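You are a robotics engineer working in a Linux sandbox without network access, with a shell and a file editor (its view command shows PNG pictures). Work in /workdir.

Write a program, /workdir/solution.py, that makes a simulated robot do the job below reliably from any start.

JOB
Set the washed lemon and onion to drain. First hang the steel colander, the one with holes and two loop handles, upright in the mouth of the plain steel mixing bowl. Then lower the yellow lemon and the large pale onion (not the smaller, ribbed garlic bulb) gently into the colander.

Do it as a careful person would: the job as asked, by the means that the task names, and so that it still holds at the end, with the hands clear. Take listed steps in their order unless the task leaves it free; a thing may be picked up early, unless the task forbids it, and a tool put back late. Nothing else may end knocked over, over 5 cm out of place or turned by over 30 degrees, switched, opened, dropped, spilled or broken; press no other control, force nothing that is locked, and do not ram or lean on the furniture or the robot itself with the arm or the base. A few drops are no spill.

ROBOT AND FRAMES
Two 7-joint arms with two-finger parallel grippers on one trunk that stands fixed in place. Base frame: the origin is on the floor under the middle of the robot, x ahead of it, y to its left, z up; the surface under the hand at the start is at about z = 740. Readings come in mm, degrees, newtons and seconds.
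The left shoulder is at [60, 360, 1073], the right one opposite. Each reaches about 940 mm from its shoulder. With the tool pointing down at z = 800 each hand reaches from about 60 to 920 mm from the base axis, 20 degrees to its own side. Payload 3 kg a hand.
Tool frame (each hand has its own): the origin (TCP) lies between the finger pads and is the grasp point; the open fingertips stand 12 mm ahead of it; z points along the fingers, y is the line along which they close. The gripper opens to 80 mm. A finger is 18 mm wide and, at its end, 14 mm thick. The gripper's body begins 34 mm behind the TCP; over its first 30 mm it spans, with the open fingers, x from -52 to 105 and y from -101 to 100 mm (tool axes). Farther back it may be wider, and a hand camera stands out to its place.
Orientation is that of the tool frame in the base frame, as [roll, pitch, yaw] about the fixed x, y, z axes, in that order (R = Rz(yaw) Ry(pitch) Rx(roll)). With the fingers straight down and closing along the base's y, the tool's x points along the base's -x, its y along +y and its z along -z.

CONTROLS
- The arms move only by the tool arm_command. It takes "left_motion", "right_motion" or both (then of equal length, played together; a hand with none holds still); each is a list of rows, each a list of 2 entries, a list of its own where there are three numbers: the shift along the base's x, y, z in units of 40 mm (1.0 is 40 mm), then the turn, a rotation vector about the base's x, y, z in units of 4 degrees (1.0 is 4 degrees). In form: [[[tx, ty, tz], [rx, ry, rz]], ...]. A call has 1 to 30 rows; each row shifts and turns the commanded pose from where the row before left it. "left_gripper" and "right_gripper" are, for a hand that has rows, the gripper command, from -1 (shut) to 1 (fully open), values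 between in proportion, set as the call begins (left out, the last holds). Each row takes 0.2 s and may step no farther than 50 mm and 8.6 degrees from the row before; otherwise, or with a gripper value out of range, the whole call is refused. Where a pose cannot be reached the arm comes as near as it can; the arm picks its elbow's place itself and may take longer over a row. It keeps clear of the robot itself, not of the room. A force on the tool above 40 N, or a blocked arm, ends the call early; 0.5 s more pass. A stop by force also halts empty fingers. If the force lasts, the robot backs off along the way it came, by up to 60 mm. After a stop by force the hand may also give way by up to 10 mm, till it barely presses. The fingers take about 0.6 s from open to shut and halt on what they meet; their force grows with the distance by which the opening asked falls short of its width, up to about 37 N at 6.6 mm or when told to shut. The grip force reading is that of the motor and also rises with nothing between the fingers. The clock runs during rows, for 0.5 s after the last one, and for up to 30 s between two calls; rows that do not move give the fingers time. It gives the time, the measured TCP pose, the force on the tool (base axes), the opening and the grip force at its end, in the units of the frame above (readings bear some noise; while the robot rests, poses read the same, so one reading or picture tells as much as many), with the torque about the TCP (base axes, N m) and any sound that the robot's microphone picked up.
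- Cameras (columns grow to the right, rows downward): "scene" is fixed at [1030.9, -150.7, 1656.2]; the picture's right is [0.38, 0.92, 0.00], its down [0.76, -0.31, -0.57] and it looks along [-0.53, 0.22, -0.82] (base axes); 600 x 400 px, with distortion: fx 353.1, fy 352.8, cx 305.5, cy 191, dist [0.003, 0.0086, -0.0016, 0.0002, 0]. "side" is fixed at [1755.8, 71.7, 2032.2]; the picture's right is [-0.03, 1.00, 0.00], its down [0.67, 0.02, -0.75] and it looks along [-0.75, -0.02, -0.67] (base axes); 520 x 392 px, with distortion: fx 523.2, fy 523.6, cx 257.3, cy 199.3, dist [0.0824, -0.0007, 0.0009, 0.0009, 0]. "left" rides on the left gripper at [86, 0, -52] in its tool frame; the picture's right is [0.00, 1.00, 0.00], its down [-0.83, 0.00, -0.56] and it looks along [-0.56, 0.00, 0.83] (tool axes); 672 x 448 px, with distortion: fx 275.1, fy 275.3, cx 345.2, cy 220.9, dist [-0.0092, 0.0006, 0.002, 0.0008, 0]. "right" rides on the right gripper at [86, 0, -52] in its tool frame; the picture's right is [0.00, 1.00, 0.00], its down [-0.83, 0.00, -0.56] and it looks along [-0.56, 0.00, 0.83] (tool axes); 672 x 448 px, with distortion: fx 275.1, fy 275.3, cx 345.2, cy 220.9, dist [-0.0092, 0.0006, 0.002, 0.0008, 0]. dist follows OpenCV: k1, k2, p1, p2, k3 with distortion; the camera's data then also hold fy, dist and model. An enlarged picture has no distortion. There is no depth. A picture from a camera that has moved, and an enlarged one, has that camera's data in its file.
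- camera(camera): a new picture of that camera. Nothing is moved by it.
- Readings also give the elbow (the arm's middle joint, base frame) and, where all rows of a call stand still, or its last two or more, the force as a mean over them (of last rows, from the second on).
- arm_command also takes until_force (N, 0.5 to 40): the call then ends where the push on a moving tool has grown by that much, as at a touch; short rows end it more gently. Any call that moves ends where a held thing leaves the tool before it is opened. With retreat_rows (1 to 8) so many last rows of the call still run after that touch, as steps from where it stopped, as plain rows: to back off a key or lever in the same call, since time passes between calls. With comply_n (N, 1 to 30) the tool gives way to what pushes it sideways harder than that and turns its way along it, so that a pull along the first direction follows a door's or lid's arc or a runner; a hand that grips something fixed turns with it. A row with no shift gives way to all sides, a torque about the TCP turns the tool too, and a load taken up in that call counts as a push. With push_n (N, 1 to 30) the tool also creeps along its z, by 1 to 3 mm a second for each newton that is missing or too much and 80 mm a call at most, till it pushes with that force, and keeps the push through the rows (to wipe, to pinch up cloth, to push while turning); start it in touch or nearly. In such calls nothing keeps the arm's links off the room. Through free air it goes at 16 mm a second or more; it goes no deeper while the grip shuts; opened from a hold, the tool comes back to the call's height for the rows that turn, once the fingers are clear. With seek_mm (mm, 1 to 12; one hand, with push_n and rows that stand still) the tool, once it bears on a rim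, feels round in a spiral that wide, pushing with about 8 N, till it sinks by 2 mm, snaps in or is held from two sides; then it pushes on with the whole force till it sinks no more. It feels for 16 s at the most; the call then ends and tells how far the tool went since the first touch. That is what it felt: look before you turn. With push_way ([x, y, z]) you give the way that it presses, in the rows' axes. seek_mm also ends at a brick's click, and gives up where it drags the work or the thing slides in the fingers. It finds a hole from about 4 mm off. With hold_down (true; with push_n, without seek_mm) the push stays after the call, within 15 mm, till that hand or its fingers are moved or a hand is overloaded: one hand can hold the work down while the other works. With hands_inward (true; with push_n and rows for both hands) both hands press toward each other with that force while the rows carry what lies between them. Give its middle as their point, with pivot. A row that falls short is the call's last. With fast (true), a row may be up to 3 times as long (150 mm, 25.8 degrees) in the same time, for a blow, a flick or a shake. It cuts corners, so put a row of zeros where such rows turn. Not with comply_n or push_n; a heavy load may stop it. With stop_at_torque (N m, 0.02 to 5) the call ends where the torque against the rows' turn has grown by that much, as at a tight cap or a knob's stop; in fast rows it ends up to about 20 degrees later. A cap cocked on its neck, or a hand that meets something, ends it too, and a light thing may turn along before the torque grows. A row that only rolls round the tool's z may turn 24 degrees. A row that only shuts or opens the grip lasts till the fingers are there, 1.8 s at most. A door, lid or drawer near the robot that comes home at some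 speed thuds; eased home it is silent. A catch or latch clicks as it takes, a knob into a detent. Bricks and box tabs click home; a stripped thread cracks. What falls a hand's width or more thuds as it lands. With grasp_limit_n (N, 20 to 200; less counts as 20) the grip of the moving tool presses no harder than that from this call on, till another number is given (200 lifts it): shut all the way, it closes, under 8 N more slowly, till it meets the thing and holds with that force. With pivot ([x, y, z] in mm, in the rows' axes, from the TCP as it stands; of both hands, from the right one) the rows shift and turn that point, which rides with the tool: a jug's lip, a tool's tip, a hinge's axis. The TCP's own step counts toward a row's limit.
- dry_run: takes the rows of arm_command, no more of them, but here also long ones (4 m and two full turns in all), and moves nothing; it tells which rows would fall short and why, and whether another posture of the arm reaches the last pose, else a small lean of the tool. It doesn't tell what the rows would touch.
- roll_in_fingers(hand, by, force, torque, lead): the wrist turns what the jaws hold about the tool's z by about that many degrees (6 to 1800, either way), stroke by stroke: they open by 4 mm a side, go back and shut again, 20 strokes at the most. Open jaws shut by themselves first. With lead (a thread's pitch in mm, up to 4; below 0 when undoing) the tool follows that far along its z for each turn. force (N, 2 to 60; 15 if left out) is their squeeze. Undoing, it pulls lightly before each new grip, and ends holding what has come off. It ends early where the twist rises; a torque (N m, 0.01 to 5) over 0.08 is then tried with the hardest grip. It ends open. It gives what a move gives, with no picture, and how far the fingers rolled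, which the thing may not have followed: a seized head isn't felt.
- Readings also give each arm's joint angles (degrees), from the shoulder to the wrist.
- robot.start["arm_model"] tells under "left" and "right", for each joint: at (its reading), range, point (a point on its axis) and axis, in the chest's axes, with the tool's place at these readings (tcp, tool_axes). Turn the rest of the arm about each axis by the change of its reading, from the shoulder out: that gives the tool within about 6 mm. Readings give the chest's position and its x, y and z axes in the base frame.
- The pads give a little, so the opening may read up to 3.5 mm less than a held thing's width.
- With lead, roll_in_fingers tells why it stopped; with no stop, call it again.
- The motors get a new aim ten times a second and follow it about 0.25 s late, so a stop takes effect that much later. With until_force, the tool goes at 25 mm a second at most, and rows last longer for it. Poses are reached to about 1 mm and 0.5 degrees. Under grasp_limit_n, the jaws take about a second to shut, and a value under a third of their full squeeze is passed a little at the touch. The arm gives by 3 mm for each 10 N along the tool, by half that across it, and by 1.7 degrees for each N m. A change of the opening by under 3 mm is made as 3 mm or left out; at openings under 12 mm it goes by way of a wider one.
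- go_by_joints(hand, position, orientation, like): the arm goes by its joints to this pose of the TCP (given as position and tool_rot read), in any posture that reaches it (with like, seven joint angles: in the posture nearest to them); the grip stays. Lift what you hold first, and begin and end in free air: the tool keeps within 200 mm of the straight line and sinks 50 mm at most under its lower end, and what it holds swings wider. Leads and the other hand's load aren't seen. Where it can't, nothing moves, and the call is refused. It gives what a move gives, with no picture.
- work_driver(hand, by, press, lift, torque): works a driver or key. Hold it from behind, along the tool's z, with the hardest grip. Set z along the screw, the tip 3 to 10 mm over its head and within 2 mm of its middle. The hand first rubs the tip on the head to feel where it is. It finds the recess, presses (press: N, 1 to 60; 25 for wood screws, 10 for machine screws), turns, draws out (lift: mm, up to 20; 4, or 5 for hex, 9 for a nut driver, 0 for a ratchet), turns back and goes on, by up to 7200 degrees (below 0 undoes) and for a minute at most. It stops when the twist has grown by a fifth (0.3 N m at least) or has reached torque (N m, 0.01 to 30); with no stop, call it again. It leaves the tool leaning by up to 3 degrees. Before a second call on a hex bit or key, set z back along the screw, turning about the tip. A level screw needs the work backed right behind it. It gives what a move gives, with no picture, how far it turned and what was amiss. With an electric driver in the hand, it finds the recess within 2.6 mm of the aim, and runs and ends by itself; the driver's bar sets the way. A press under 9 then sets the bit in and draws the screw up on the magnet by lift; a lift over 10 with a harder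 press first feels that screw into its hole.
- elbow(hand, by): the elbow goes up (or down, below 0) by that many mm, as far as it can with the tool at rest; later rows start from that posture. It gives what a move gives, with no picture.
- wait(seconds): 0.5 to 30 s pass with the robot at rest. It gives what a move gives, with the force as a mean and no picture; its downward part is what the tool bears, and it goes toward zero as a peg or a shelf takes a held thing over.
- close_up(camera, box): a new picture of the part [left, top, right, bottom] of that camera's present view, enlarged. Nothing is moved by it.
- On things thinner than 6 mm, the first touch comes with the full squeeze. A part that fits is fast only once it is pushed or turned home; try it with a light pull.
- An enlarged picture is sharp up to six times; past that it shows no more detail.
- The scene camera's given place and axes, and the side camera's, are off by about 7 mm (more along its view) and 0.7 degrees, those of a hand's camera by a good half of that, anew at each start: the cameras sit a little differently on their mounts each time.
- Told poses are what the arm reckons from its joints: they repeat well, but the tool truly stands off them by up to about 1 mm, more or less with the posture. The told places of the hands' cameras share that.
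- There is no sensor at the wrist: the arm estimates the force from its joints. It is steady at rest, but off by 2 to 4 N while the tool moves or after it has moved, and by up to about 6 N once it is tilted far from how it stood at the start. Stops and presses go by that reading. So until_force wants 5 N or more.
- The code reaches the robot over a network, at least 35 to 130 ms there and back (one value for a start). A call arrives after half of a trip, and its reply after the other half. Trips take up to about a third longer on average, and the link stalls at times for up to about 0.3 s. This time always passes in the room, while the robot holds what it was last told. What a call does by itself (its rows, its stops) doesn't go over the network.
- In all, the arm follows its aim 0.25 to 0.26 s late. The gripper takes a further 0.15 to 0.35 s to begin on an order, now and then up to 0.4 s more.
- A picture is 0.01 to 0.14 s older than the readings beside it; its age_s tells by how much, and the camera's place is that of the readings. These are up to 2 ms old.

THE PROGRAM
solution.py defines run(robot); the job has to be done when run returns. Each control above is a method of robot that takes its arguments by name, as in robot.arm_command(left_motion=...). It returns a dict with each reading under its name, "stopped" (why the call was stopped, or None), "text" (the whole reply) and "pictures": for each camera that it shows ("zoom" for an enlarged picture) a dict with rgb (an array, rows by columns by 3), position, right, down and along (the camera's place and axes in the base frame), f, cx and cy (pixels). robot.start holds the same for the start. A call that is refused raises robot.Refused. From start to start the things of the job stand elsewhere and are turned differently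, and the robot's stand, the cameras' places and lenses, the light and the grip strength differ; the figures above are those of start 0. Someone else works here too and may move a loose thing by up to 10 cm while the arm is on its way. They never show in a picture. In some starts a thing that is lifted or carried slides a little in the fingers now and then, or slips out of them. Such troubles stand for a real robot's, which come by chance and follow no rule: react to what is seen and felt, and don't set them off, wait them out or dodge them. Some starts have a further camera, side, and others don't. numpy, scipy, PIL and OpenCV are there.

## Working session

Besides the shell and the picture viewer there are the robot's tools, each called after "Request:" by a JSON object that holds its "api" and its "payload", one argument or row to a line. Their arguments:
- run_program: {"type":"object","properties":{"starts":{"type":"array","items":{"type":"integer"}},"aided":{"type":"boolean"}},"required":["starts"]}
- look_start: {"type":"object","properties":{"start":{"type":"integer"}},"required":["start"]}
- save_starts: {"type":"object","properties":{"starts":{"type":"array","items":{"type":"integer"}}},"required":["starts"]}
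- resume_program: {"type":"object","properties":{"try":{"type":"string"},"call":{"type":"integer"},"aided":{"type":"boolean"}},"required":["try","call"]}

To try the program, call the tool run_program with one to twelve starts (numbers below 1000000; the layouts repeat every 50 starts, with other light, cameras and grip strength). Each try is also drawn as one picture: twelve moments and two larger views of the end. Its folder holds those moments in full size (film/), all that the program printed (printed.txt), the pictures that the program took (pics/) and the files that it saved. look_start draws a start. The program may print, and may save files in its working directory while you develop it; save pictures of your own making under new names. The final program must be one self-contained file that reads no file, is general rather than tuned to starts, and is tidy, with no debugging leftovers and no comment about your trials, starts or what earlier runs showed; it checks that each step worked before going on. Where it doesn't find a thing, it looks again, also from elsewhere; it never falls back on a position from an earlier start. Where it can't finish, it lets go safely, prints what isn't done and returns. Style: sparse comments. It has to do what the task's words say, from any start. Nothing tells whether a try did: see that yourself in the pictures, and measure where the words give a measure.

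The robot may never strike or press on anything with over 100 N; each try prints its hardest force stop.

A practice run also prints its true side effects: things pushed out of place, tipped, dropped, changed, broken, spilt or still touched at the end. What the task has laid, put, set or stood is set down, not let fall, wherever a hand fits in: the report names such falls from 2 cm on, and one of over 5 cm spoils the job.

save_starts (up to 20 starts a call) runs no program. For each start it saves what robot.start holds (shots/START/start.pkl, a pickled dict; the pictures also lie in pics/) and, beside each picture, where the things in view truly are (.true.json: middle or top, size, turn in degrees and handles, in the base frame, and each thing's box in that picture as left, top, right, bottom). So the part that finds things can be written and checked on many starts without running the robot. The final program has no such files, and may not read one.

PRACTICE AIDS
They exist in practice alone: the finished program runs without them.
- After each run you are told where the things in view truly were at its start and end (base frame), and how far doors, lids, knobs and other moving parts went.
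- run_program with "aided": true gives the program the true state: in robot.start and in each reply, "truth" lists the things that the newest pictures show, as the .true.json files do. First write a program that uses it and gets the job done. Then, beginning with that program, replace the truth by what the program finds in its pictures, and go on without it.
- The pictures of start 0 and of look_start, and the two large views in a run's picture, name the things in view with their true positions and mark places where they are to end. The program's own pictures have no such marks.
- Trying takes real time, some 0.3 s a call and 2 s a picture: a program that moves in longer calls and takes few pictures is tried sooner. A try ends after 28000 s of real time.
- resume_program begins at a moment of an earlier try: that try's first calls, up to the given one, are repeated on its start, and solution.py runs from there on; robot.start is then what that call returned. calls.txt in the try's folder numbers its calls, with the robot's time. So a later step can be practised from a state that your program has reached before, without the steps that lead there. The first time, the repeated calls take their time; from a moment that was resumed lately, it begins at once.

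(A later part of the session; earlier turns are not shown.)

```bash
cd /workdir && ls && wc -l src/* dev/* && cat build.sh && cat src/1_head.py
```

```text
build.sh
dev
old
pics
runs
shots
solution.py
src
start0
view
  190 src/1_head.py
  323 src/2_vision.py
  151 src/3_hand.py
  129 src/4_plan.py
  216 src/5_job.py
  105 dev/aided_job.py
   48 dev/base.py
   13 dev/calib.pkl
   41 dev/data.py
   10 dev/mont.py
   20 dev/prof.py
   33 dev/rel.py
   34 dev/rel2.py
   25 dev/rel3.py
   76 dev/spy.py
    3 dev/sub.py
   31 dev/t_cal.py
   21 dev/t_cal2.py
    9 dev/t_cal3.py
   44 dev/t_cal4.py
   31 dev/t_cal5.py
   32 dev/t_fruit.py
   16 dev/t_gap.py
   41 dev/t_own.py
   20 dev/t_pads.py
    6 dev/t_rev.py
   11 dev/tab.py
 1679 total
#!/bin/bash
# build.sh [dev]
cd /workdir
python3 - "$@" <<'PY'
import glob,sys
s='\n\n\n'.join(open(f).read().strip('\n') for f in sorted(glob.glob('src/*.py')))+'\n'
if 'dev' in sys.argv: s+=open('dev/spy.py').read()
open('solution.py','w').write(s); compile(s,'solution.py','exec'); print(len(s.splitlines()),'lines')
PY
"""Hang the colander in the mixing bowl, then lower the lemon and the onion into it.

Lengths are in mm and angles in degrees, in the base frame unless said otherwise.
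A pose is a pair of position and rotation matrix.
"""
from dataclasses import dataclass, field, replace
from functools import cached_property
from itertools import islice, product

import cv2
import numpy as np
from scipy.optimize import least_squares
from scipy.spatial.transform import Rotation

TABLE = 740.0
UP = np.array([0.0, 0.0, 1.0])
DOWN = np.diag([-1.0, 1.0, -1.0])
ORIGIN = (np.zeros(3), np.eye(3))

# How high a thing's reference point is over the table that it stands on.
HEIGHTS = {"colander": 111.5, "bowl": 109.5, "lemon": 28.2, "onion": 29.0}
# Vessels, as (radius, height over the rim). The lip is the inner edge of the rim's flange.
LIPS = {"colander": (101.3, -2.1), "bowl": (107.7, -3.3)}
WALLS = {"colander": np.array([(0, -92.5), (46, -92.5), (54, -89.5), (65, -80.5), (74.5, -70), (82, -59.5),
                               (89, -45), (94, -29.5), (97, -16.5), (99.5, -2.5), (104.5, -1)]),
         "bowl": np.array([(78, -80), (93, -60), (102, -40), (107, -20), (112.5, -1)])}
WALL_SLOPE = 12.0
HANDLE = np.array([(104, -30), (116, -29), (127, -26), (132, -19), (132, -6),
                   (132, 6), (132, 19), (127, 26), (116, 29), (104, 30)])
NESTED_RISE = 13.5
HANG_DIP = 2.5
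MOST_TILT = 9.0
# Fruit: half axes, and the least and most yellowness, redness and brightness against the table top.
FRUITS = {"lemon": np.array([40.0, 29.0, 27.5]), "onion": np.array([36.8, 36.8, 32.0])}
HUES = {"lemon": ((0.6, 0.03, -0.9), (3.0, 0.42, 1.0)), "onion": ((0.17, 0.02, -0.75), (0.55, 0.18, 1.0))}
# The least and most opening that shows a thing is held, and the squeeze in N.
GRIPS = {"colander": (1.2, 12, 200), "lemon": (42, 72, 20), "onion": (60, 78.5, 28)}
# How far back from a grip the hand stops for another look.
STAGES = {"colander": (130, 36, 0), "lemon": (120, 55, 0), "onion": (120, 55, 0)}
# Where the left camera stands and what it looks at in a search, with heights over the table. The right one mirrors it.
LOOKOUTS = [((500, 220, 520), (560, 220, 0)), ((630, 190, 450), (780, 190, 0)),
            ((480, 480, 460), (600, 620, 0)), ((420, 300, 400), (600, 0, 0))]
TRIES = 6

# How far a fit may shift and turn a thing, along and about x, y and z.
STANDING = np.array([50, 50, 0.5, 0.1, 0.1, 0.1])
ROUGH = np.array([50, 50, 4, 0.5, 0.5, 0.1])
LOOSE = np.array([30, 30, 10, 12, 12, 0.1])
PINCHED = np.array([5, 5, 5, 3, 15, 0.2])
LYING = np.array([30, 30, 0.5, 0.5, 0.5, 60])
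CRADLED = np.array([30, 30, 4, 0.5, 0.5, 60])
GRIPPED = np.array([10, 2, 10, 1, 20, 10])

# The hand behind its fingers, as x, y and z ranges in the tool frame.
HAND_BOXES = [((-19, 19), (-95, 95), (-44, -34)), ((-20, 20), (-102, 102), (-111, -43)),
              ((-27, 27), (-50, 50), (-111, -50)), ((-52, -27), (-16, 16), (-88, -48)),
              ((72, 106), (-13, 13), (-80, -46))]
WRIST_BOX = ((-46, 46), (-46, 46), (-260, -105))
WRIST_REACH = 716.0
WRIST_TURN = 140.0
CAMERA_MOUNT = np.array([86.0, 0.0, -52.0])
OPEN_PADS = np.array([(0.8, 44.8, 1.6), (0.8, -44.8, 1.6)])


class Unfinished(Exception):
    """A step can't be done."""


def unit(v):
    return v / np.linalg.norm(v, axis=-1, keepdims=True)


def turn(axis, angle):
    return Rotation.from_euler(axis, angle, degrees=True).as_matrix()


def spin(vector):
    return Rotation.from_rotvec(vector, degrees=True).as_matrix()


def spin_of(matrix):
    return Rotation.from_matrix(matrix).as_rotvec(degrees=True)


def heading(angle):
    a = np.radians(angle)
    return np.stack([np.cos(a), np.sin(a), 0 * a], -1)


def bearing(v):
    return np.degrees(np.arctan2(v[1], v[0]))


def wrap(angle, period=360.0):
    return (angle + period / 2) % period - period / 2


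def flat(v):
    return np.hypot(v[..., 0], v[..., 1])


def swing(axis):
    """The shortest rotation vector that takes the vertical to this axis."""
    about = np.cross(UP, axis)
    sine = np.linalg.norm(about)
    return about / max(sine, 1e-9) * np.degrees(np.arctan2(sine, axis[2]))


def alike(pose, other, distance, angle):
    return np.linalg.norm(pose[0] - other[0]) < distance and np.linalg.norm(spin_of(pose[1] @ other[1].T)) < angle


def corners(box, pose):
    return pose[0] + np.array(list(product(*box))) @ pose[1].T


def finger_boxes(opening):
    inner = opening / 2
    finger = [((-9, 9), (inner, inner + 14), (-6, 12)), ((-10, 10), (inner + 6, inner + 20), (-22, -6)),
              ((-10, 10), (inner + 12, inner + 26), (-34, -20))]
    return np.array(finger + [(x, (-y[1], -y[0]), z) for x, y, z in finger], float)


def hand_boxes(opening):
    return np.vstack([HAND_BOXES, finger_boxes(opening)])


@dataclass
class Thing:
    """A vessel by the middle of its rim, or a fruit by its middle.

    The colander's handles and the lemon's long axis lie along the frame's x.
    The score tells how much of its outline a fit found, from 0 to 1.
    """
    kind: str
    centre: np.ndarray
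    frame: np.ndarray = field(default_factory=lambda: np.eye(3))
    score: float = 0.0

    @property
    def tilt(self):
        return np.linalg.norm(swing(self.frame[:, 2]))

    @property
    def rise(self):
        return self.centre[2] - TABLE - HEIGHTS[self.kind]

    def distance(self, other):
        return np.linalg.norm(self.centre - other.centre)

    def place(self, points):
        return self.centre + points @ self.frame.T

    def ring(self, radius, height, angles):
        return self.place(radius * heading(angles) + height * UP)

    def outline(self, eye, angles):
        """Points on a vessel's lip, or on the edge of a fruit as seen from the eye."""
        if self.kind in LIPS:
            return self.ring(*LIPS[self.kind], angles)
        shape = self.frame * FRUITS[self.kind] @ self.frame.T
        eye = np.linalg.solve(shape, eye - self.centre)
        square = max(eye @ eye, 1.1)
        circle = heading(angles) @ spin(swing(unit(eye))).T * np.sqrt(1 - 1 / square) + eye / square
        return self.centre + circle @ shape

    def carried(self, begin, end):
        """Where the thing is once a frame fixed to it has gone from one pose to the other."""
        rotation = end[1] @ begin[1].T
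        return replace(self, centre=end[0] + rotation @ (self.centre - begin[0]), frame=rotation @ self.frame)

    def nudged(self, change, pivot=None):
        """Shifted and turned by six numbers, in the pivot's axes or about its own middle."""
        origin, axes = pivot or (self.centre, np.eye(3))
        return self.carried((origin, axes), (origin + axes @ change[:3], axes @ spin(change[3:])))

    def surface(self):
        if self.kind in FRUITS:
            circle = heading(np.arange(0, 360, 15.0))
            ball = np.vstack([np.cos(a) * circle + np.sin(a) * UP for a in np.radians(range(-75, 76, 25))])
            return self.place(ball * (FRUITS[self.kind] + [3, 0, 2]))
        points = [self.ring(radius + 2, height + 1, np.arange(0, 360, 4.0)) for radius, height in WALLS[self.kind]]
        if self.kind == "colander":
            loop = np.c_[HANDLE, np.zeros(len(HANDLE))]
            points.append(self.place(np.vstack([loop, -loop])))
        return np.vstack(points)


def standing(kind, place):
    return Thing(kind, np.array([place[0], place[1], TABLE + HEIGHTS[kind]]))
```

```bash
cd /workdir && cat src/2_vision.py
```

```text
def sample(image, pixels):
    rows = pixels.reshape(-1, pixels.shape[-2], 2).astype(np.float32)
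    values = cv2.remap(image, rows[..., 0], rows[..., 1], cv2.INTER_LINEAR, borderMode=cv2.BORDER_REPLICATE)
    return values.reshape(pixels.shape[:-1] + image.shape[2:])


def blur(image, sigma):
    return cv2.GaussianBlur(image, (0, 0), sigma)


def soften(misses, scale):
    """Residuals under which a least-squares fit pays little heed to outliers."""
    return scale * np.sign(misses) * np.sqrt(np.log1p((misses / scale) ** 2))


def peaks(scores, count, spacing):
    """(row, column) of the highest local maxima."""
    tops = np.argwhere((scores > 0) & (scores == cv2.dilate(scores, np.ones((spacing, spacing), np.uint8))))
    return tops[np.argsort(-scores[tuple(tops.T)])[:count]]


def plane_grid(centre, frame, reach, pitch):
    ticks = np.arange(-reach, reach + pitch / 2, pitch)
    return centre + np.stack(np.meshgrid(ticks, ticks), -1) @ frame[:, :2].T


@dataclass
class Camera:
    """What is learnt about a hand's camera.

    That is its place in the tool frame, its turn on the mount, the hues in which it sees the table top,
    and the brightest that each pixel has been while the fingers were open.
    """
    mount: np.ndarray = field(default_factory=CAMERA_MOUNT.copy)
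    twist: np.ndarray = field(default_factory=lambda: np.eye(3))
    white: np.ndarray | None = None
    brightest: np.ndarray | float = 0.0
    calibrated: bool = False


class View:
    """A picture from a hand's camera, with the fingers masked out."""

    def __init__(self, picture, camera, pose, opening):
        self.camera, self.pose = camera, pose
        self.rgb = np.asarray(picture["rgb"], np.float32)
        self.told_axes = np.array([picture["right"], picture["down"], picture["along"]], float)
        self.focal, self.middle = picture["f"], np.array([picture["cx"], picture["cy"]])
        self.dist = np.array(picture.get("dist", [0.0] * 4)[:4])
        self.grey = blur(self.rgb.mean(2), 0.6) + 25
        self.mask = np.zeros(self.grey.shape, np.float32)
        self.mask[2:-2, 2:-2] = 1
        if opening > 79:
            camera.brightest = np.maximum(camera.brightest, self.rgb.max(2))
        for box in finger_boxes(opening):
            self.hide(corners(box + [-2, 2], pose))

    @property
    def position(self):
        return self.pose[0] + self.pose[1] @ self.camera.mount

    @property
    def axes(self):
        return self.camera.twist @ self.told_axes

    def distort(self, plane):
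        k1, k2, p1, p2 = self.dist
        square = (plane ** 2).sum(-1, keepdims=True)
        return plane * (1 + k1 * square + k2 * square ** 2 + 2 * plane @ [[p2], [p1]]) + square * [p2, p1]

    def project(self, points):
        local = (points - self.position) @ self.axes.T
        plane = np.clip(local[..., :2] / np.maximum(local[..., 2:], 1e-3), -3, 3)
        return self.middle + self.focal * self.distort(plane)

    def rays(self, pixels):
        plane = (pixels - self.middle) / self.focal
        plane = 2 * plane - self.distort(plane)
        return unit(plane @ self.axes[:2] + self.axes[2])

    def on_level(self, pixels, height):
        rays = self.rays(pixels)
        return self.position + rays * (height - self.position[2]) / np.minimum(rays[..., 2:], -0.05)

    def hide(self, points):
        cv2.fillConvexPoly(self.mask, cv2.convexHull(self.project(points).astype(np.int32)), 0)
        return self

    def shows(self, pixels):
        return sample(self.mask, pixels) > 0.99

    @cached_property
    def hues(self):
        """Yellowness, redness and brightness as logarithms, against the bare table top."""
        red, green, blue = cv2.split(np.log(blur(self.rgb, 0.8) + 10))
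        hues = np.dstack([(red + green) / 2 - blue, red - green, green])
        if self.camera.white is None:
            pixels = self.project(plane_grid(np.array([660, self.position[1], TABLE]), np.eye(3), 240, 8))
            table = sample(hues, pixels)[self.shows(pixels)]
            self.camera.white = np.median(table[table[:, 0] <= np.percentile(table[:, 0], 35)], 0)
        return hues - self.camera.white


def find_pads(view):
    """The pixels of the two open finger pads, which alone stay dark in all views, or None."""
    brightest = blur(view.camera.brightest, 0.7)
    found = []
    for left, top in view.project(view.pose[0] + OPEN_PADS @ view.pose[1].T).astype(int) - 80:
        patch = brightest[top:top + 160, left:left + 160]
        dark = (patch < 1.65 * cv2.boxFilter(patch, -1, (25, 41)).min()).astype(np.uint8)
        _, _, stats, middles = cv2.connectedComponentsWithStats(cv2.morphologyEx(dark, cv2.MORPH_OPEN, np.ones((7, 7))))
        found += [middle + (left, top) for (_, _, width, height, area), middle in zip(stats[1:], middles[1:])
                  if 58 < height < 92 and 0.62 < width / height < 0.95 and 0.44 < area / height ** 2 < 0.66][:1]
    return np.array(found) if len(found) == 2 else None


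def find_edges(view, thing, reach):
    """Edges within reach of the thing's expected outline.

    Gives their angles round the outline, their pixels and normals, and the share of the outline in view.
    Offsets along the normals count in pixels, or in mm where those are the larger.
    """
    angles = np.arange(0, 360, 3.0)
    before, pixels, after = (view.project(thing.outline(view.position, angles + step)) for step in (-1, 0, 1))
    along = unit(after - before + 1e-9)
    normals = along[:, ::-1] * [-1, 1]
    sizes = np.clip(view.focal / ((thing.outline(view.position, angles) - view.position) @ view.axes[2]), 1, 4)[:, None]
    offsets = np.arange(-reach - 1, reach + 1.1, 0.5)
    lines = pixels[:, None] + offsets[:, None] * (normals * sizes)[:, None]
    if thing.kind in LIPS:
        grey = np.median([sample(view.grey, lines + step * along[:, None]) for step in (-4, -2, 0, 2, 4)], 0)
        contrast = np.maximum(grey[:, 4:] - grey[:, :-4], 0) / grey.mean(1, keepdims=True)
    else:
        hues = np.mean([sample(view.hues, lines + step * (along * sizes)[:, None]) for step in (-1.5, 0, 1.5)], 0)
        hues = np.minimum(hues, 0.6) * [2, 2, 0.7]
        contrast = np.linalg.norm(hues[:, 4:] - hues[:, :-4], axis=-1)
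    offsets = offsets[2:-2]
    best = (np.sqrt(contrast) * np.exp(-(offsets / reach) ** 2 / 2)).argmax(1)
    shown = view.shows(lines).all(1)
    found = shown & (contrast[np.arange(len(best)), best] > 0.1)
    pixels = pixels + offsets[best, None] * normals * sizes
    return angles[found], pixels[found], (normals / sizes)[found], shown.mean()


def fruit_coloured(view, kind, pixels):
    hues, (least, most) = sample(view.hues, pixels), HUES[kind]
    return ((hues > least) & (hues < most)).all(-1)


def edge_misses(views, edges, thing):
    return np.concatenate([((view.project(thing.outline(view.position, angles)) - pixels) * normals).sum(1)
                           for view, (angles, pixels, normals, _) in zip(views, edges)])


def fit(views, guess, freedom, pivot=None, change=(0, 0, 0, 0, 0, 0)):
    """Fit a thing's outline to the views, setting out from the guess as nudged by change."""
    def misses(change):
        return np.r_[soften(edge_misses(views, edges, guess.nudged(change, pivot)), reach / 4) / 3, change / freedom]

    change = np.array(change, float)
    for reach in (12, 8, 5, 4) if guess.kind in LIPS else (8, 6, 4, 4):
        edges = [find_edges(view, guess.nudged(change, pivot), reach) for view in views]
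        change = least_squares(misses, change, max_nfev=6).x
    thing = guess.nudged(change, pivot)
    edges = [find_edges(view, thing, 5) for view in views]
    matched = abs(edge_misses(views, edges, thing)) < (1.4 if thing.kind in LIPS else 2.0)
    thing.score = matched.sum() / 120 / max(sum(edge[3] for edge in edges), 0.2)
    if thing.kind in FRUITS:
        pixels = views[0].project(thing.place(plane_grid(*ORIGIN, 0.5, 0.1) * FRUITS[thing.kind]))
        shown = views[0].shows(pixels)
        thing.score *= min(1.0, (fruit_coloured(views[0], thing.kind, pixels) & shown).sum() / max(0.8 * shown.sum(), 20))
    return thing


def best_of(things):
    return max(things, key=lambda thing: thing.score)


def rim_places(view, guess, reach):
    """The likeliest places for a rim like the guess, in its plane and within reach of it."""
    radius = LIPS[guess.kind][0]
    grid = plane_grid(guess.centre, guess.frame, reach + 120, 2.0)
    spokes = plane_grid(*ORIGIN, 120, 2.0) / radius
    ring = np.exp(-((flat(spokes) - 1) / 0.025) ** 2)
    ring /= ring.sum()
    pixels = view.project(grid)
    slopes, mask = np.gradient(blur(np.log(sample(view.grey, pixels)), 0.8))[::-1], view.shows(pixels) * 1.0
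    weight = mask / (np.hypot(*slopes) + 0.05)
    votes = sum(cv2.filter2D(slopes[i] * weight, -1, ring * spokes[..., i]) for i in (0, 1))
    scores = (votes / (cv2.filter2D(mask, -1, ring) + 0.25))[60:-60, 60:-60]
    return [replace(guess, centre=grid[row + 60, column + 60]) for row, column in peaks(scores, 4, 15)]


def is_steel(view, vessel):
    pixels = view.project(np.vstack([vessel.ring(radius, 0, np.arange(0, 360, 6.0)) for radius in (70, 80, 90)]))
    inside = sample(view.hues, pixels)[view.shows(pixels)]
    return len(inside) > 0 and np.median(abs(inside[:, :2]).sum(1)) < 0.28


def has_holes(view, vessel):
    floor = plane_grid(vessel.place(-92 * UP), vessel.frame, 20, 1.0)
    shade = np.log(sample(view.grey, view.project(floor)))
    return np.std(shade - blur(shade, 3)) > 0.012


def with_handles(views, colander):
    """The colander, turned about its axis to where the wire handles are seen."""
    steps = np.linspace(0.7, len(HANDLE) - 1.7, 30)
    wire = np.stack([np.interp(steps, range(len(HANDLE)), column) for column in HANDLE.T], -1)
    normals = unit(np.gradient(wire, axis=0))[:, ::-1] * [-1, 1]
    strips = np.dstack([wire[:, None] + np.arange(-4, 5)[:, None] * normals[:, None], np.full((30, 9), -2.0)])
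    points = colander.place(np.array([strips @ turn("z", angle).T for angle in range(0, 360, 2)]))
    scores = 0
    for view in views:
        pixels = view.project(points)
        colours = np.log(sample(view.rgb, pixels) + 25)
        bends = 2 * colours[:, :, 2:-2] - colours[:, :, :-4] - colours[:, :, 4:]
        ridges = np.log(np.linalg.norm(bends, axis=-1).max(2) + 0.02)
        scores = scores + (np.minimum(ridges - np.median(ridges), 1.5) * view.shows(pixels).all(2)).sum(1)
    return replace(colander, frame=colander.frame @ turn("z", 2 * (scores[:90] + scores[90:]).argmax()))


def spot_fruit(view, guess, reach, freedom):
    """The fruit of the guess's kind that best fits the view, about level with the guess and within reach of it."""
    grid = plane_grid(guess.centre, np.eye(3), reach + 60, 2.0)
    pixels = view.project(grid)
    coloured = (fruit_coloured(view, guess.kind, pixels) & view.shows(pixels)) * 1.0
    radius = FRUITS[guess.kind].mean() / 2
    scores = (blur(coloured, 0.6 * radius) - blur(coloured, radius) - 0.08)[30:-30, 30:-30]
    fits = [fit([view], Thing(guess.kind, grid[row + 30, column + 30], turn("z", angle)), freedom)
            for row, column in peaks(scores, 5, 15) for angle in ((0, 60, 120) if guess.kind == "lemon" else (0,))]
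    return best_of(fits + [replace(guess, score=0.0)])


def sightings(view, guess, reach):
    """What looks like the guess and stands on the table within reach of it, the likeliest first."""
    if guess.kind in FRUITS:
        things = [spot_fruit(view, guess, reach, LYING)]
    else:
        things = [fit([view], place, ROUGH) for place in rim_places(view, guess, reach)]
        things = [replace(thing, score=thing.score * is_steel(view, thing) * (1 - abs(thing.rise) / 100)
                          * (1 if has_holes(view, thing) == (guess.kind == "colander") else 0.75)) for thing in things]
    return sorted((thing for thing in things if thing.score > 0.5), key=lambda thing: -thing.score)


def likeliest(view, lead, reach):
    """What comes nearest to the lead's look within reach of it, or None."""
    if lead.kind in FRUITS:
        things = sightings(view, standing(lead.kind, lead.centre), reach)
    else:
        things = [fit([view], place, ROUGH) for place in rim_places(view, replace(lead, frame=np.eye(3)), reach)]
    return best_of(things) if things else None


def calibrate(views, guess):
    """Fit the camera's mount to its open pads and to a standing vessel as seen in differently turned views."""
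    view, camera = views[0], views[0].camera
    rims = [best_of(fit([each], place, ROUGH) for place in [guess, *rim_places(each, guess, 30)]) for each in views]
    edges = [find_edges(each, rim, 4) for each, rim in zip(views, rims)]
    pads = find_pads(view)

    def misses(values):
        camera.twist, camera.mount = spin(values[:3]), CAMERA_MOUNT + values[3:6]
        rim_misses = edge_misses(views, edges, standing(guess.kind, guess.centre[:2] + values[6:]))
        pad_misses = [] if pads is None else view.project(view.pose[0] + OPEN_PADS @ view.pose[1].T) - pads
        return np.r_[soften(rim_misses, 2) / 4, 2 * np.ravel(pad_misses), values[:3] / 0.5, values[3:6] / 4]

    if min(rim.score for rim in rims) > 0.8:
        camera.calibrated = (misses(least_squares(misses, np.zeros(8)).x) ** 2).sum() < 100
        if not camera.calibrated:
            misses(np.zeros(8))


def recognise(views, guess, in_bowl):
    """The thing as fitted to several views, or None if they don't bear the guess out."""
    if guess.kind in FRUITS:
        fruit = fit(views, guess, CRADLED)
        if abs(fruit.rise) < 8:
            fruit = fit(views, guess, LYING)
        return fruit if fruit.score > 0.65 and -8 < fruit.rise < 30 else None
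    colander = guess.kind == "colander"
    vessel = fit(views, standing(guess.kind, guess.centre), STANDING)
    if colander and vessel.score < 0.85:
        vessel = best_of([vessel] + [fit(views, guess, LOOSE, change=np.r_[0, 0, 0, tilt * heading(angle)])
                                     for tilt, angle in product((4, 12, 24), range(0, 360, 60))])
    # Fruit in the colander tints its steel.
    steel = in_bowl or is_steel(views[0], vessel)
    if vessel.score < 0.7 or vessel.rise < -6 or not steel or has_holes(views[0], vessel) != colander:
        return None
    return with_handles(views, vessel) if colander else vessel


def fruit_in(views, colander):
    found = []
    for kind in FRUITS:
        guesses = [spot_fruit(view, Thing(kind, colander.centre - 60 * UP), 70, CRADLED) for view in views[:2]]
        fruit = best_of(guesses)
        if fruit.score > 0.45 and flat(fruit.centre - colander.centre) < 75:
            found.append(fruit)
    return found


def slid(view, load, pose):
    """The load anew if it is seen to have slid in the fingers, or None."""
    if load.kind in FRUITS:
        found = fit([view], load, GRIPPED, pose)
        return found if found.score > 0.6 and found.distance(load) > 8 else None
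    found = best_of(fit([view], load, PINCHED, pose, (0, 0, 0, 0, angle, 0)) for angle in (0, -10, 10))
    return found if found.score > 0.7 and not alike((found.centre, found.frame), (load.centre, load.frame), 12, 5) else None


def find_clutter(views, fruit):
    """The tops of the columns round the fruit through which no view sees the bare table top."""
    feet = plane_grid(np.r_[fruit.centre[:2], TABLE], np.eye(3), 150, 10).reshape(-1, 3)
    feet = feet[flat(feet - fruit.centre) > 55]
    points = feet + np.arange(5, 130, 10)[:, None, None] * UP
    filled = np.ones(points.shape[:2], bool)
    for view in views:
        pixels = view.project(points)
        yellow, red, bright = np.moveaxis(sample(view.hues, pixels), -1, 0)
        filled &= ~(view.shows(pixels) & (abs(yellow) + abs(red) < 0.07) & (bright > -0.6))
    heights = 10 * filled.cumprod(0).sum(0)
    return (feet + heights[:, None] * UP)[heights > 0]
```

```bash
cd /workdir && cat src/3_hand.py src/4_plan.py
```

```text
def backed(pose, distance):
    return pose[0] - distance * pose[1][:, 2], pose[1]


def shifted(pose, shift):
    return pose[0] + shift, pose[1]


def camera_pose(eye, target, yaw):
    """The pose whose camera stands at eye and sees target clear of the fingers."""
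    rotation = spin(swing(unit(eye - target))) @ turn("z", yaw) @ turn("y", 26) @ DOWN
    return eye - rotation @ CAMERA_MOUNT, rotation


class Hand:
    """One arm with its gripper and camera. pose is where the TCP is, aim where it was told to be."""

    def __init__(self, robot, name):
        self.robot, self.name, self.camera = robot, name, Camera()
        self.side = 1 if name == "left" else -1
        start = robot.start
        joint = np.array(start["arm_model"][name]["point"][1])
        self.shoulder = np.array(start["chest position"]) + joint @ np.array(start["chest axes"])
        self.read(start)
        self.aim = self.pose
        self.held = self.taken_at = None

    def read(self, reply):
        self.pose = np.array(reply[f"{self.name}_position"], float), turn("xyz", reply[f"{self.name}_tool_rot"])
        self.opening = reply[f"{self.name}_opening"]

    def look(self):
        return View(self.robot.camera(camera=self.name)["pictures"][self.name], self.camera, self.pose, self.opening)

    def mid_yaw(self, position):
        return bearing(position - self.shoulder) - 45 * self.side

    def split(self, pose):
        """A pose's yaw, within the wrist's range, its lean, and how far the yaw is off mid-range."""
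        lean = swing(-pose[1][:, 2])
        off = wrap(bearing(spin(-lean) @ -pose[1][:, 0]) - self.mid_yaw(pose[0]))
        return self.mid_yaw(pose[0]) + off, lean, abs(off)

    def wrist(self, pose):
        along = pose[1][..., 2]
        flange = pose[0] - 207 * along
        back = self.shoulder - flange
        return flange + 88 * unit(back - (back * along).sum(-1, keepdims=True) * along)

    def overreach(self, pose):
        return np.linalg.norm(self.wrist(pose) - self.shoulder, axis=-1) - WRIST_REACH

    def may_reach(self, pose):
        return self.overreach(pose) < 0 and self.split(pose)[2] < WRIST_TURN

    def rows(self, poses, step, step_angle, ease):
        rows, last = [], self.aim
        for goal in poses:
            begin = last
            (yaw0, lean0, _), (yaw1, lean1, _) = self.split(begin), self.split(goal)
            size = max(np.linalg.norm(goal[0] - begin[0]) / step,
                       (abs(yaw1 - yaw0) + np.linalg.norm(lean1 - lean0)) / step_angle)
            paces = np.ones(max(1, int(np.ceil(size))))
            if ease and size > 1:
                paces = np.r_[0.4, paces, 0.4]
            for s in np.cumsum(paces) / paces.sum():
                pose = (begin[0] + s * (goal[0] - begin[0]),
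                        spin(lean0 + s * (lean1 - lean0)) @ turn("z", yaw0 + s * (yaw1 - yaw0)) @ DOWN)
                rows.append([((pose[0] - last[0]) / 40).tolist(), (spin_of(pose[1] @ last[1].T) / 4).tolist()])
                last = pose
        return rows

    def reaches(self, *poses):
        if not all(self.may_reach(pose) for pose in poses):
            return False
        try:
            reply = self.robot.dry_run(**{f"{self.name}_motion": self.rows(poses, 400, 45, False)})
        except self.robot.Refused:
            return False
        return "fall short" not in reply["text"]

    def is_at(self, pose):
        return alike(self.pose, pose, 3, 2.5)

    def command(self, rows, opening=None, **options):
        if opening is not None:
            options[f"{self.name}_gripper"] = min(opening, 80) / 40 - 1
        reply = self.robot.arm_command(**{f"{self.name}_motion": rows}, **options)
        self.read(reply)
        if reply["stopped"]:
            self.aim = self.pose
        return not reply["stopped"]

    def move(self, *poses, step=35.0, **options):
        """Go through the poses; tells whether the last was reached without a stop."""
        for _ in range(2):
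            rows = self.rows(poses, step, 7.5, "until_force" not in options)
            if not all(self.command(rows[first:first + 30], **options) for first in range(0, len(rows), 30)):
                return False
            if self.is_at(poses[-1]):
                self.aim = poses[-1]
                return True
            self.aim, poses = self.pose, poses[-1:]
        return False

    def aloft(self, pose):
        """The pose raised into the free air over the things on the table."""
        height = TABLE + (255 if self.held and self.held.kind == "colander" else 200)
        return shifted(pose, max(0.0, height - pose[0][2]) * UP)

    def travel(self, pose, **options):
        way = [self.aloft(end) for end in (self.aim, pose) if self.aloft(end)[0][2] > end[0][2] + 5]
        return self.move(*way, pose, step=25 if self.held else 38, **options)

    def park(self):
        rest = self.shoulder + [320, 70 * self.side, 50], DOWN
        if not self.is_at(rest):
            self.travel(rest)

    def grip(self, opening, **options):
        self.command([[[0, 0, 0], [0, 0, 0]]] * 5, opening, **options)

    def take(self, thing):
        """Shut on a thing, given in the tool frame; open again if the opening shows that it isn't held."""
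        opening = self.opening
        self.held, self.taken_at = thing, self.aim
        self.grip(0, grasp_limit_n=GRIPS[thing.kind][2])
        if not self.holds():
            self.held = None
            self.grip(opening)
        return self.holds()

    def holds(self):
        return self.held is not None and GRIPS[self.held.kind][0] < self.opening < GRIPS[self.held.kind][1]

    def load(self, pose=None):
        return self.held.carried(ORIGIN, pose or self.pose)

    def release_opening(self):
        return 26 if self.held.kind == "colander" else min(80, self.opening + 10)

    def release(self):
        self.grip(self.release_opening() if self.holds() else 40)
        self.held = None
        self.move(backed(self.aim, 30), step=8)

    def put_back(self):
        if self.holds():
            self.travel(shifted(self.taken_at, 60 * UP))
            self.move(shifted(self.aim, (self.taken_at[0][2] - self.aim[0][2]) * UP), step=3, until_force=5)
        self.release()
def box_edges(boxes, spacing):
    points = []
    for box in boxes:
        ticks = [np.linspace(low, high, int(np.ceil((high - low) / spacing)) + 1) for low, high in box]
        grid = np.stack(np.meshgrid(*ticks), -1).reshape(-1, 3)
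        points.append(grid[((grid == box[:, 0]) | (grid == box[:, 1])).sum(1) >= 2])
    return np.vstack(points)


def hand_gaps(hand, pose, opening, points):
    """Each point's distance from the hand on its way in along its z, and from the forearm."""
    boxes = np.vstack([hand_boxes(opening), [WRIST_BOX]])
    boxes[:, 2, 0] = -260
    local = ((points - pose[0]) @ pose[1])[:, None]
    beyond = np.maximum(boxes[..., 0] - local, local - boxes[..., 1])
    gaps = (np.linalg.norm(np.maximum(beyond, 0), axis=2) + np.minimum(beyond.max(2), 0)).min(1)
    wrist = hand.wrist(pose)
    forearm = unit(hand.shoulder + 150 * UP - wrist)
    nearest = wrist + np.clip((points - wrist) @ forearm, 0, 300)[:, None] * forearm
    return np.minimum(gaps, np.linalg.norm(points - nearest, axis=1) - 68)


def lowest(pose, opening):
    return pose[0][2] + (hand_boxes(opening) * pose[1][2][:, None]).min(2).sum(1).min()


def ranked(plans):
    return [plan[1:] for plan in sorted(plans, key=lambda plan: plan[0])]


def plan_pinches(hand, colander, solid):
    """Pinches of the colander's wall, clear of its handles and with the flange behind the pads."""
    plans = []
    for angle, flip in product(np.arange(0, 360, 10.0), (90, -90)):
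        off_side = abs(wrap(angle - 90, 180))
        pose = (colander.ring(98.0, -11.5, angle),
                colander.frame @ turn("z", angle) @ turn("y", WALL_SLOPE) @ turn("z", flip) @ DOWN)
        if off_side > 50 or not hand.may_reach(pose) or lowest(pose, 36) < TABLE + 8:
            continue
        gap = min(hand_gaps(hand, pose, opening, solid).min() for opening in (36, 3))
        if gap > 0:
            facing = abs(wrap(bearing(pose[0] - colander.centre) - bearing(hand.shoulder - colander.centre)))
            plans.append((off_side / 2 + facing / 4 + hand.split(pose)[2] / 8 + max(0, 30 - gap) - pose[0][2], pose, 36))
    return ranked(plans)


def plan_hangs(hand, bowl):
    """Poses that hold the colander in the bowl's mouth, as low as the outer finger allows, with no depth to spare."""
    plans, held = [], hand.held
    outward = unit(-held.centre @ held.frame * [1, 1, 0])
    dip = spin(HANG_DIP * np.cross(outward, UP))
    for angle in range(0, 360, 10):
        rotation = turn("z", angle) @ dip @ held.frame.T
        pose = (bowl.centre + NESTED_RISE * UP - rotation @ held.centre, rotation)
        pose = shifted(pose, max(0.0, bowl.centre[2] + 2 - lowest(pose, 3)) * UP)
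        if hand.may_reach(pose):
            facing = abs(wrap(bearing(pose[0] - bowl.centre) - bearing(hand.shoulder - bowl.centre)))
            yaw, _, off = hand.split(pose)
            plans.append((max(0, facing - 45) + max(0, off - 100) + abs(yaw - hand.split(hand.aim)[0]) / 4, pose, 0))
    return ranked(plans)


def plan_grasps(hand, fruit, solid, clutter):
    """Grasps of a fruit round its widest part. For the onion the hand leans, to clear its pointed top."""
    solid = np.vstack([solid[flat(solid - fruit.centre) < 380][::2], solid[:1]])
    lemon = fruit.kind == "lemon"
    pitches = (-30, -15, 0, 12, 22, 30, 38) if lemon else (-44, -36, -30, 30, 35, 38)
    plans = []
    for yaw, pitch, roll in product(range(0, 360, 10), pitches, (0, -8, 8, -15, 15, -21, 21)):
        if lemon:
            askew = abs(wrap(yaw - bearing(fruit.frame[:, 0]), 180))
            opening, depth = min(80, 74 + askew / 5), 1.0 + np.hypot(pitch, roll) / 15
            cost = askew ** 2 / 40 + abs(pitch) / 4 + abs(roll) / 2
        else:
            opening, depth = 80, np.interp(abs(pitch), (30, 35, 38), (9.0, 5.5, 4.5))
            cost = 3 * depth + abs(pitch - 10) / 6 + abs(roll) / 2
        rotation = turn("z", yaw) @ turn("y", pitch) @ turn("x", roll) @ DOWN
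        pose = (fruit.centre - depth * rotation[:, 2], rotation)
        headroom = lowest(pose, opening) - TABLE - max(0.0, fruit.rise - 5)
        if cost > 80 or headroom < 2.5 or not hand.may_reach(pose):
            continue
        gap = hand_gaps(hand, pose, opening, solid).min()
        if gap > 2:
            cost += max(0, 15 - gap) ** 2 / 4 + max(0, 8 - headroom)
            cost += hand.split(pose)[2] / 12 + max(0, hand.overreach(pose) + 14)
            cost += 2 * np.sqrt(np.clip(8 - hand_gaps(hand, pose, opening, clutter), 0, 20).sum())
            plans.append((cost, pose, opening))
    return ranked(plans)


def resting_heights(points, inside, margin):
    """How high sets of points must be lifted to clear the colander and the fruit inside, in its frame."""
    ground = np.interp(flat(points) + margin, *WALLS["colander"].T) + margin
    for fruit in inside:
        half, turned = FRUITS[fruit.kind] + margin, turn("z", bearing(fruit.frame[:, 0]))
        cap = 1 - (((points - fruit.centre) @ turned[:, :2] / half[:2]) ** 2).sum(-1)
        ground = np.maximum(ground, np.where(cap > 0, fruit.centre[2] + half[2] * np.sqrt(abs(cap)), -np.inf))
    return (ground - points[..., 2]).max(-1)


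def plan_releases(hand, colander, inside):
    """Poses that bring the held fruit lowest into the colander, each with how much lower it may feel its way.

    The hand is as wide as the colander, so it has to lean: one end dips in, the other stays over the rim.
    A first fruit goes to one side, to leave room for the second.
    """
    inside = [fruit.carried((colander.centre, colander.frame), ORIGIN) for fruit in inside]
    body = box_edges(hand_boxes(hand.release_opening()), 6) - hand.held.centre
    skin = hand.held.surface() - hand.held.centre
    mid_yaw = hand.mid_yaw(colander.centre) - bearing(colander.frame[:, 0])
    yaw_now = hand.split(hand.aim)[0] - hand.mid_yaw(colander.centre)
    limits = np.array([50, 50, WRIST_TURN - 20, 24, 24])
    random = np.random.default_rng(0)
    trials = random.uniform(-limits, limits, (2000, 5))
    for spread in (0.12, 0.08, 0.05, 0.03, 0.02, 0.01):
        local = turn("ZXY", trials[:, 2:] + [mid_yaw, 0, 0]) @ DOWN
        places = np.c_[trials[:, :2], np.zeros(len(trials))]
        rest = resting_heights(places[:, None] + skin @ local.swapaxes(1, 2), inside, 0.0)
        limit = resting_heights(places[:, None] + body @ local.swapaxes(1, 2), inside, 3.0)
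        middles = colander.place(places + np.outer(np.maximum(rest, limit), UP))
        rotations = colander.frame @ local
        positions = middles - rotations @ hand.held.centre
        costs = (middles[:, 2] + np.maximum(limit - rest, 0) / 4 + flat(trials[:, 3:]) / 10
                 + abs(trials[:, 2] - yaw_now) / 50 + np.maximum(hand.overreach((positions, rotations)) + 20, 0)
                 + (0 if inside else np.maximum(35 - flat(places), 0)))
        best = np.argsort(costs)[:60]
        trials = np.vstack([trials[best], np.repeat(trials[best], 8, 0) + spread * limits * random.normal(size=(480, 5))])
        trials = np.clip(trials, -limits, limits)
    return [((positions[i], rotations[i]), np.clip(rest[i] - limit[i] + 3, 3, 10)) for i in best[::6]]
```

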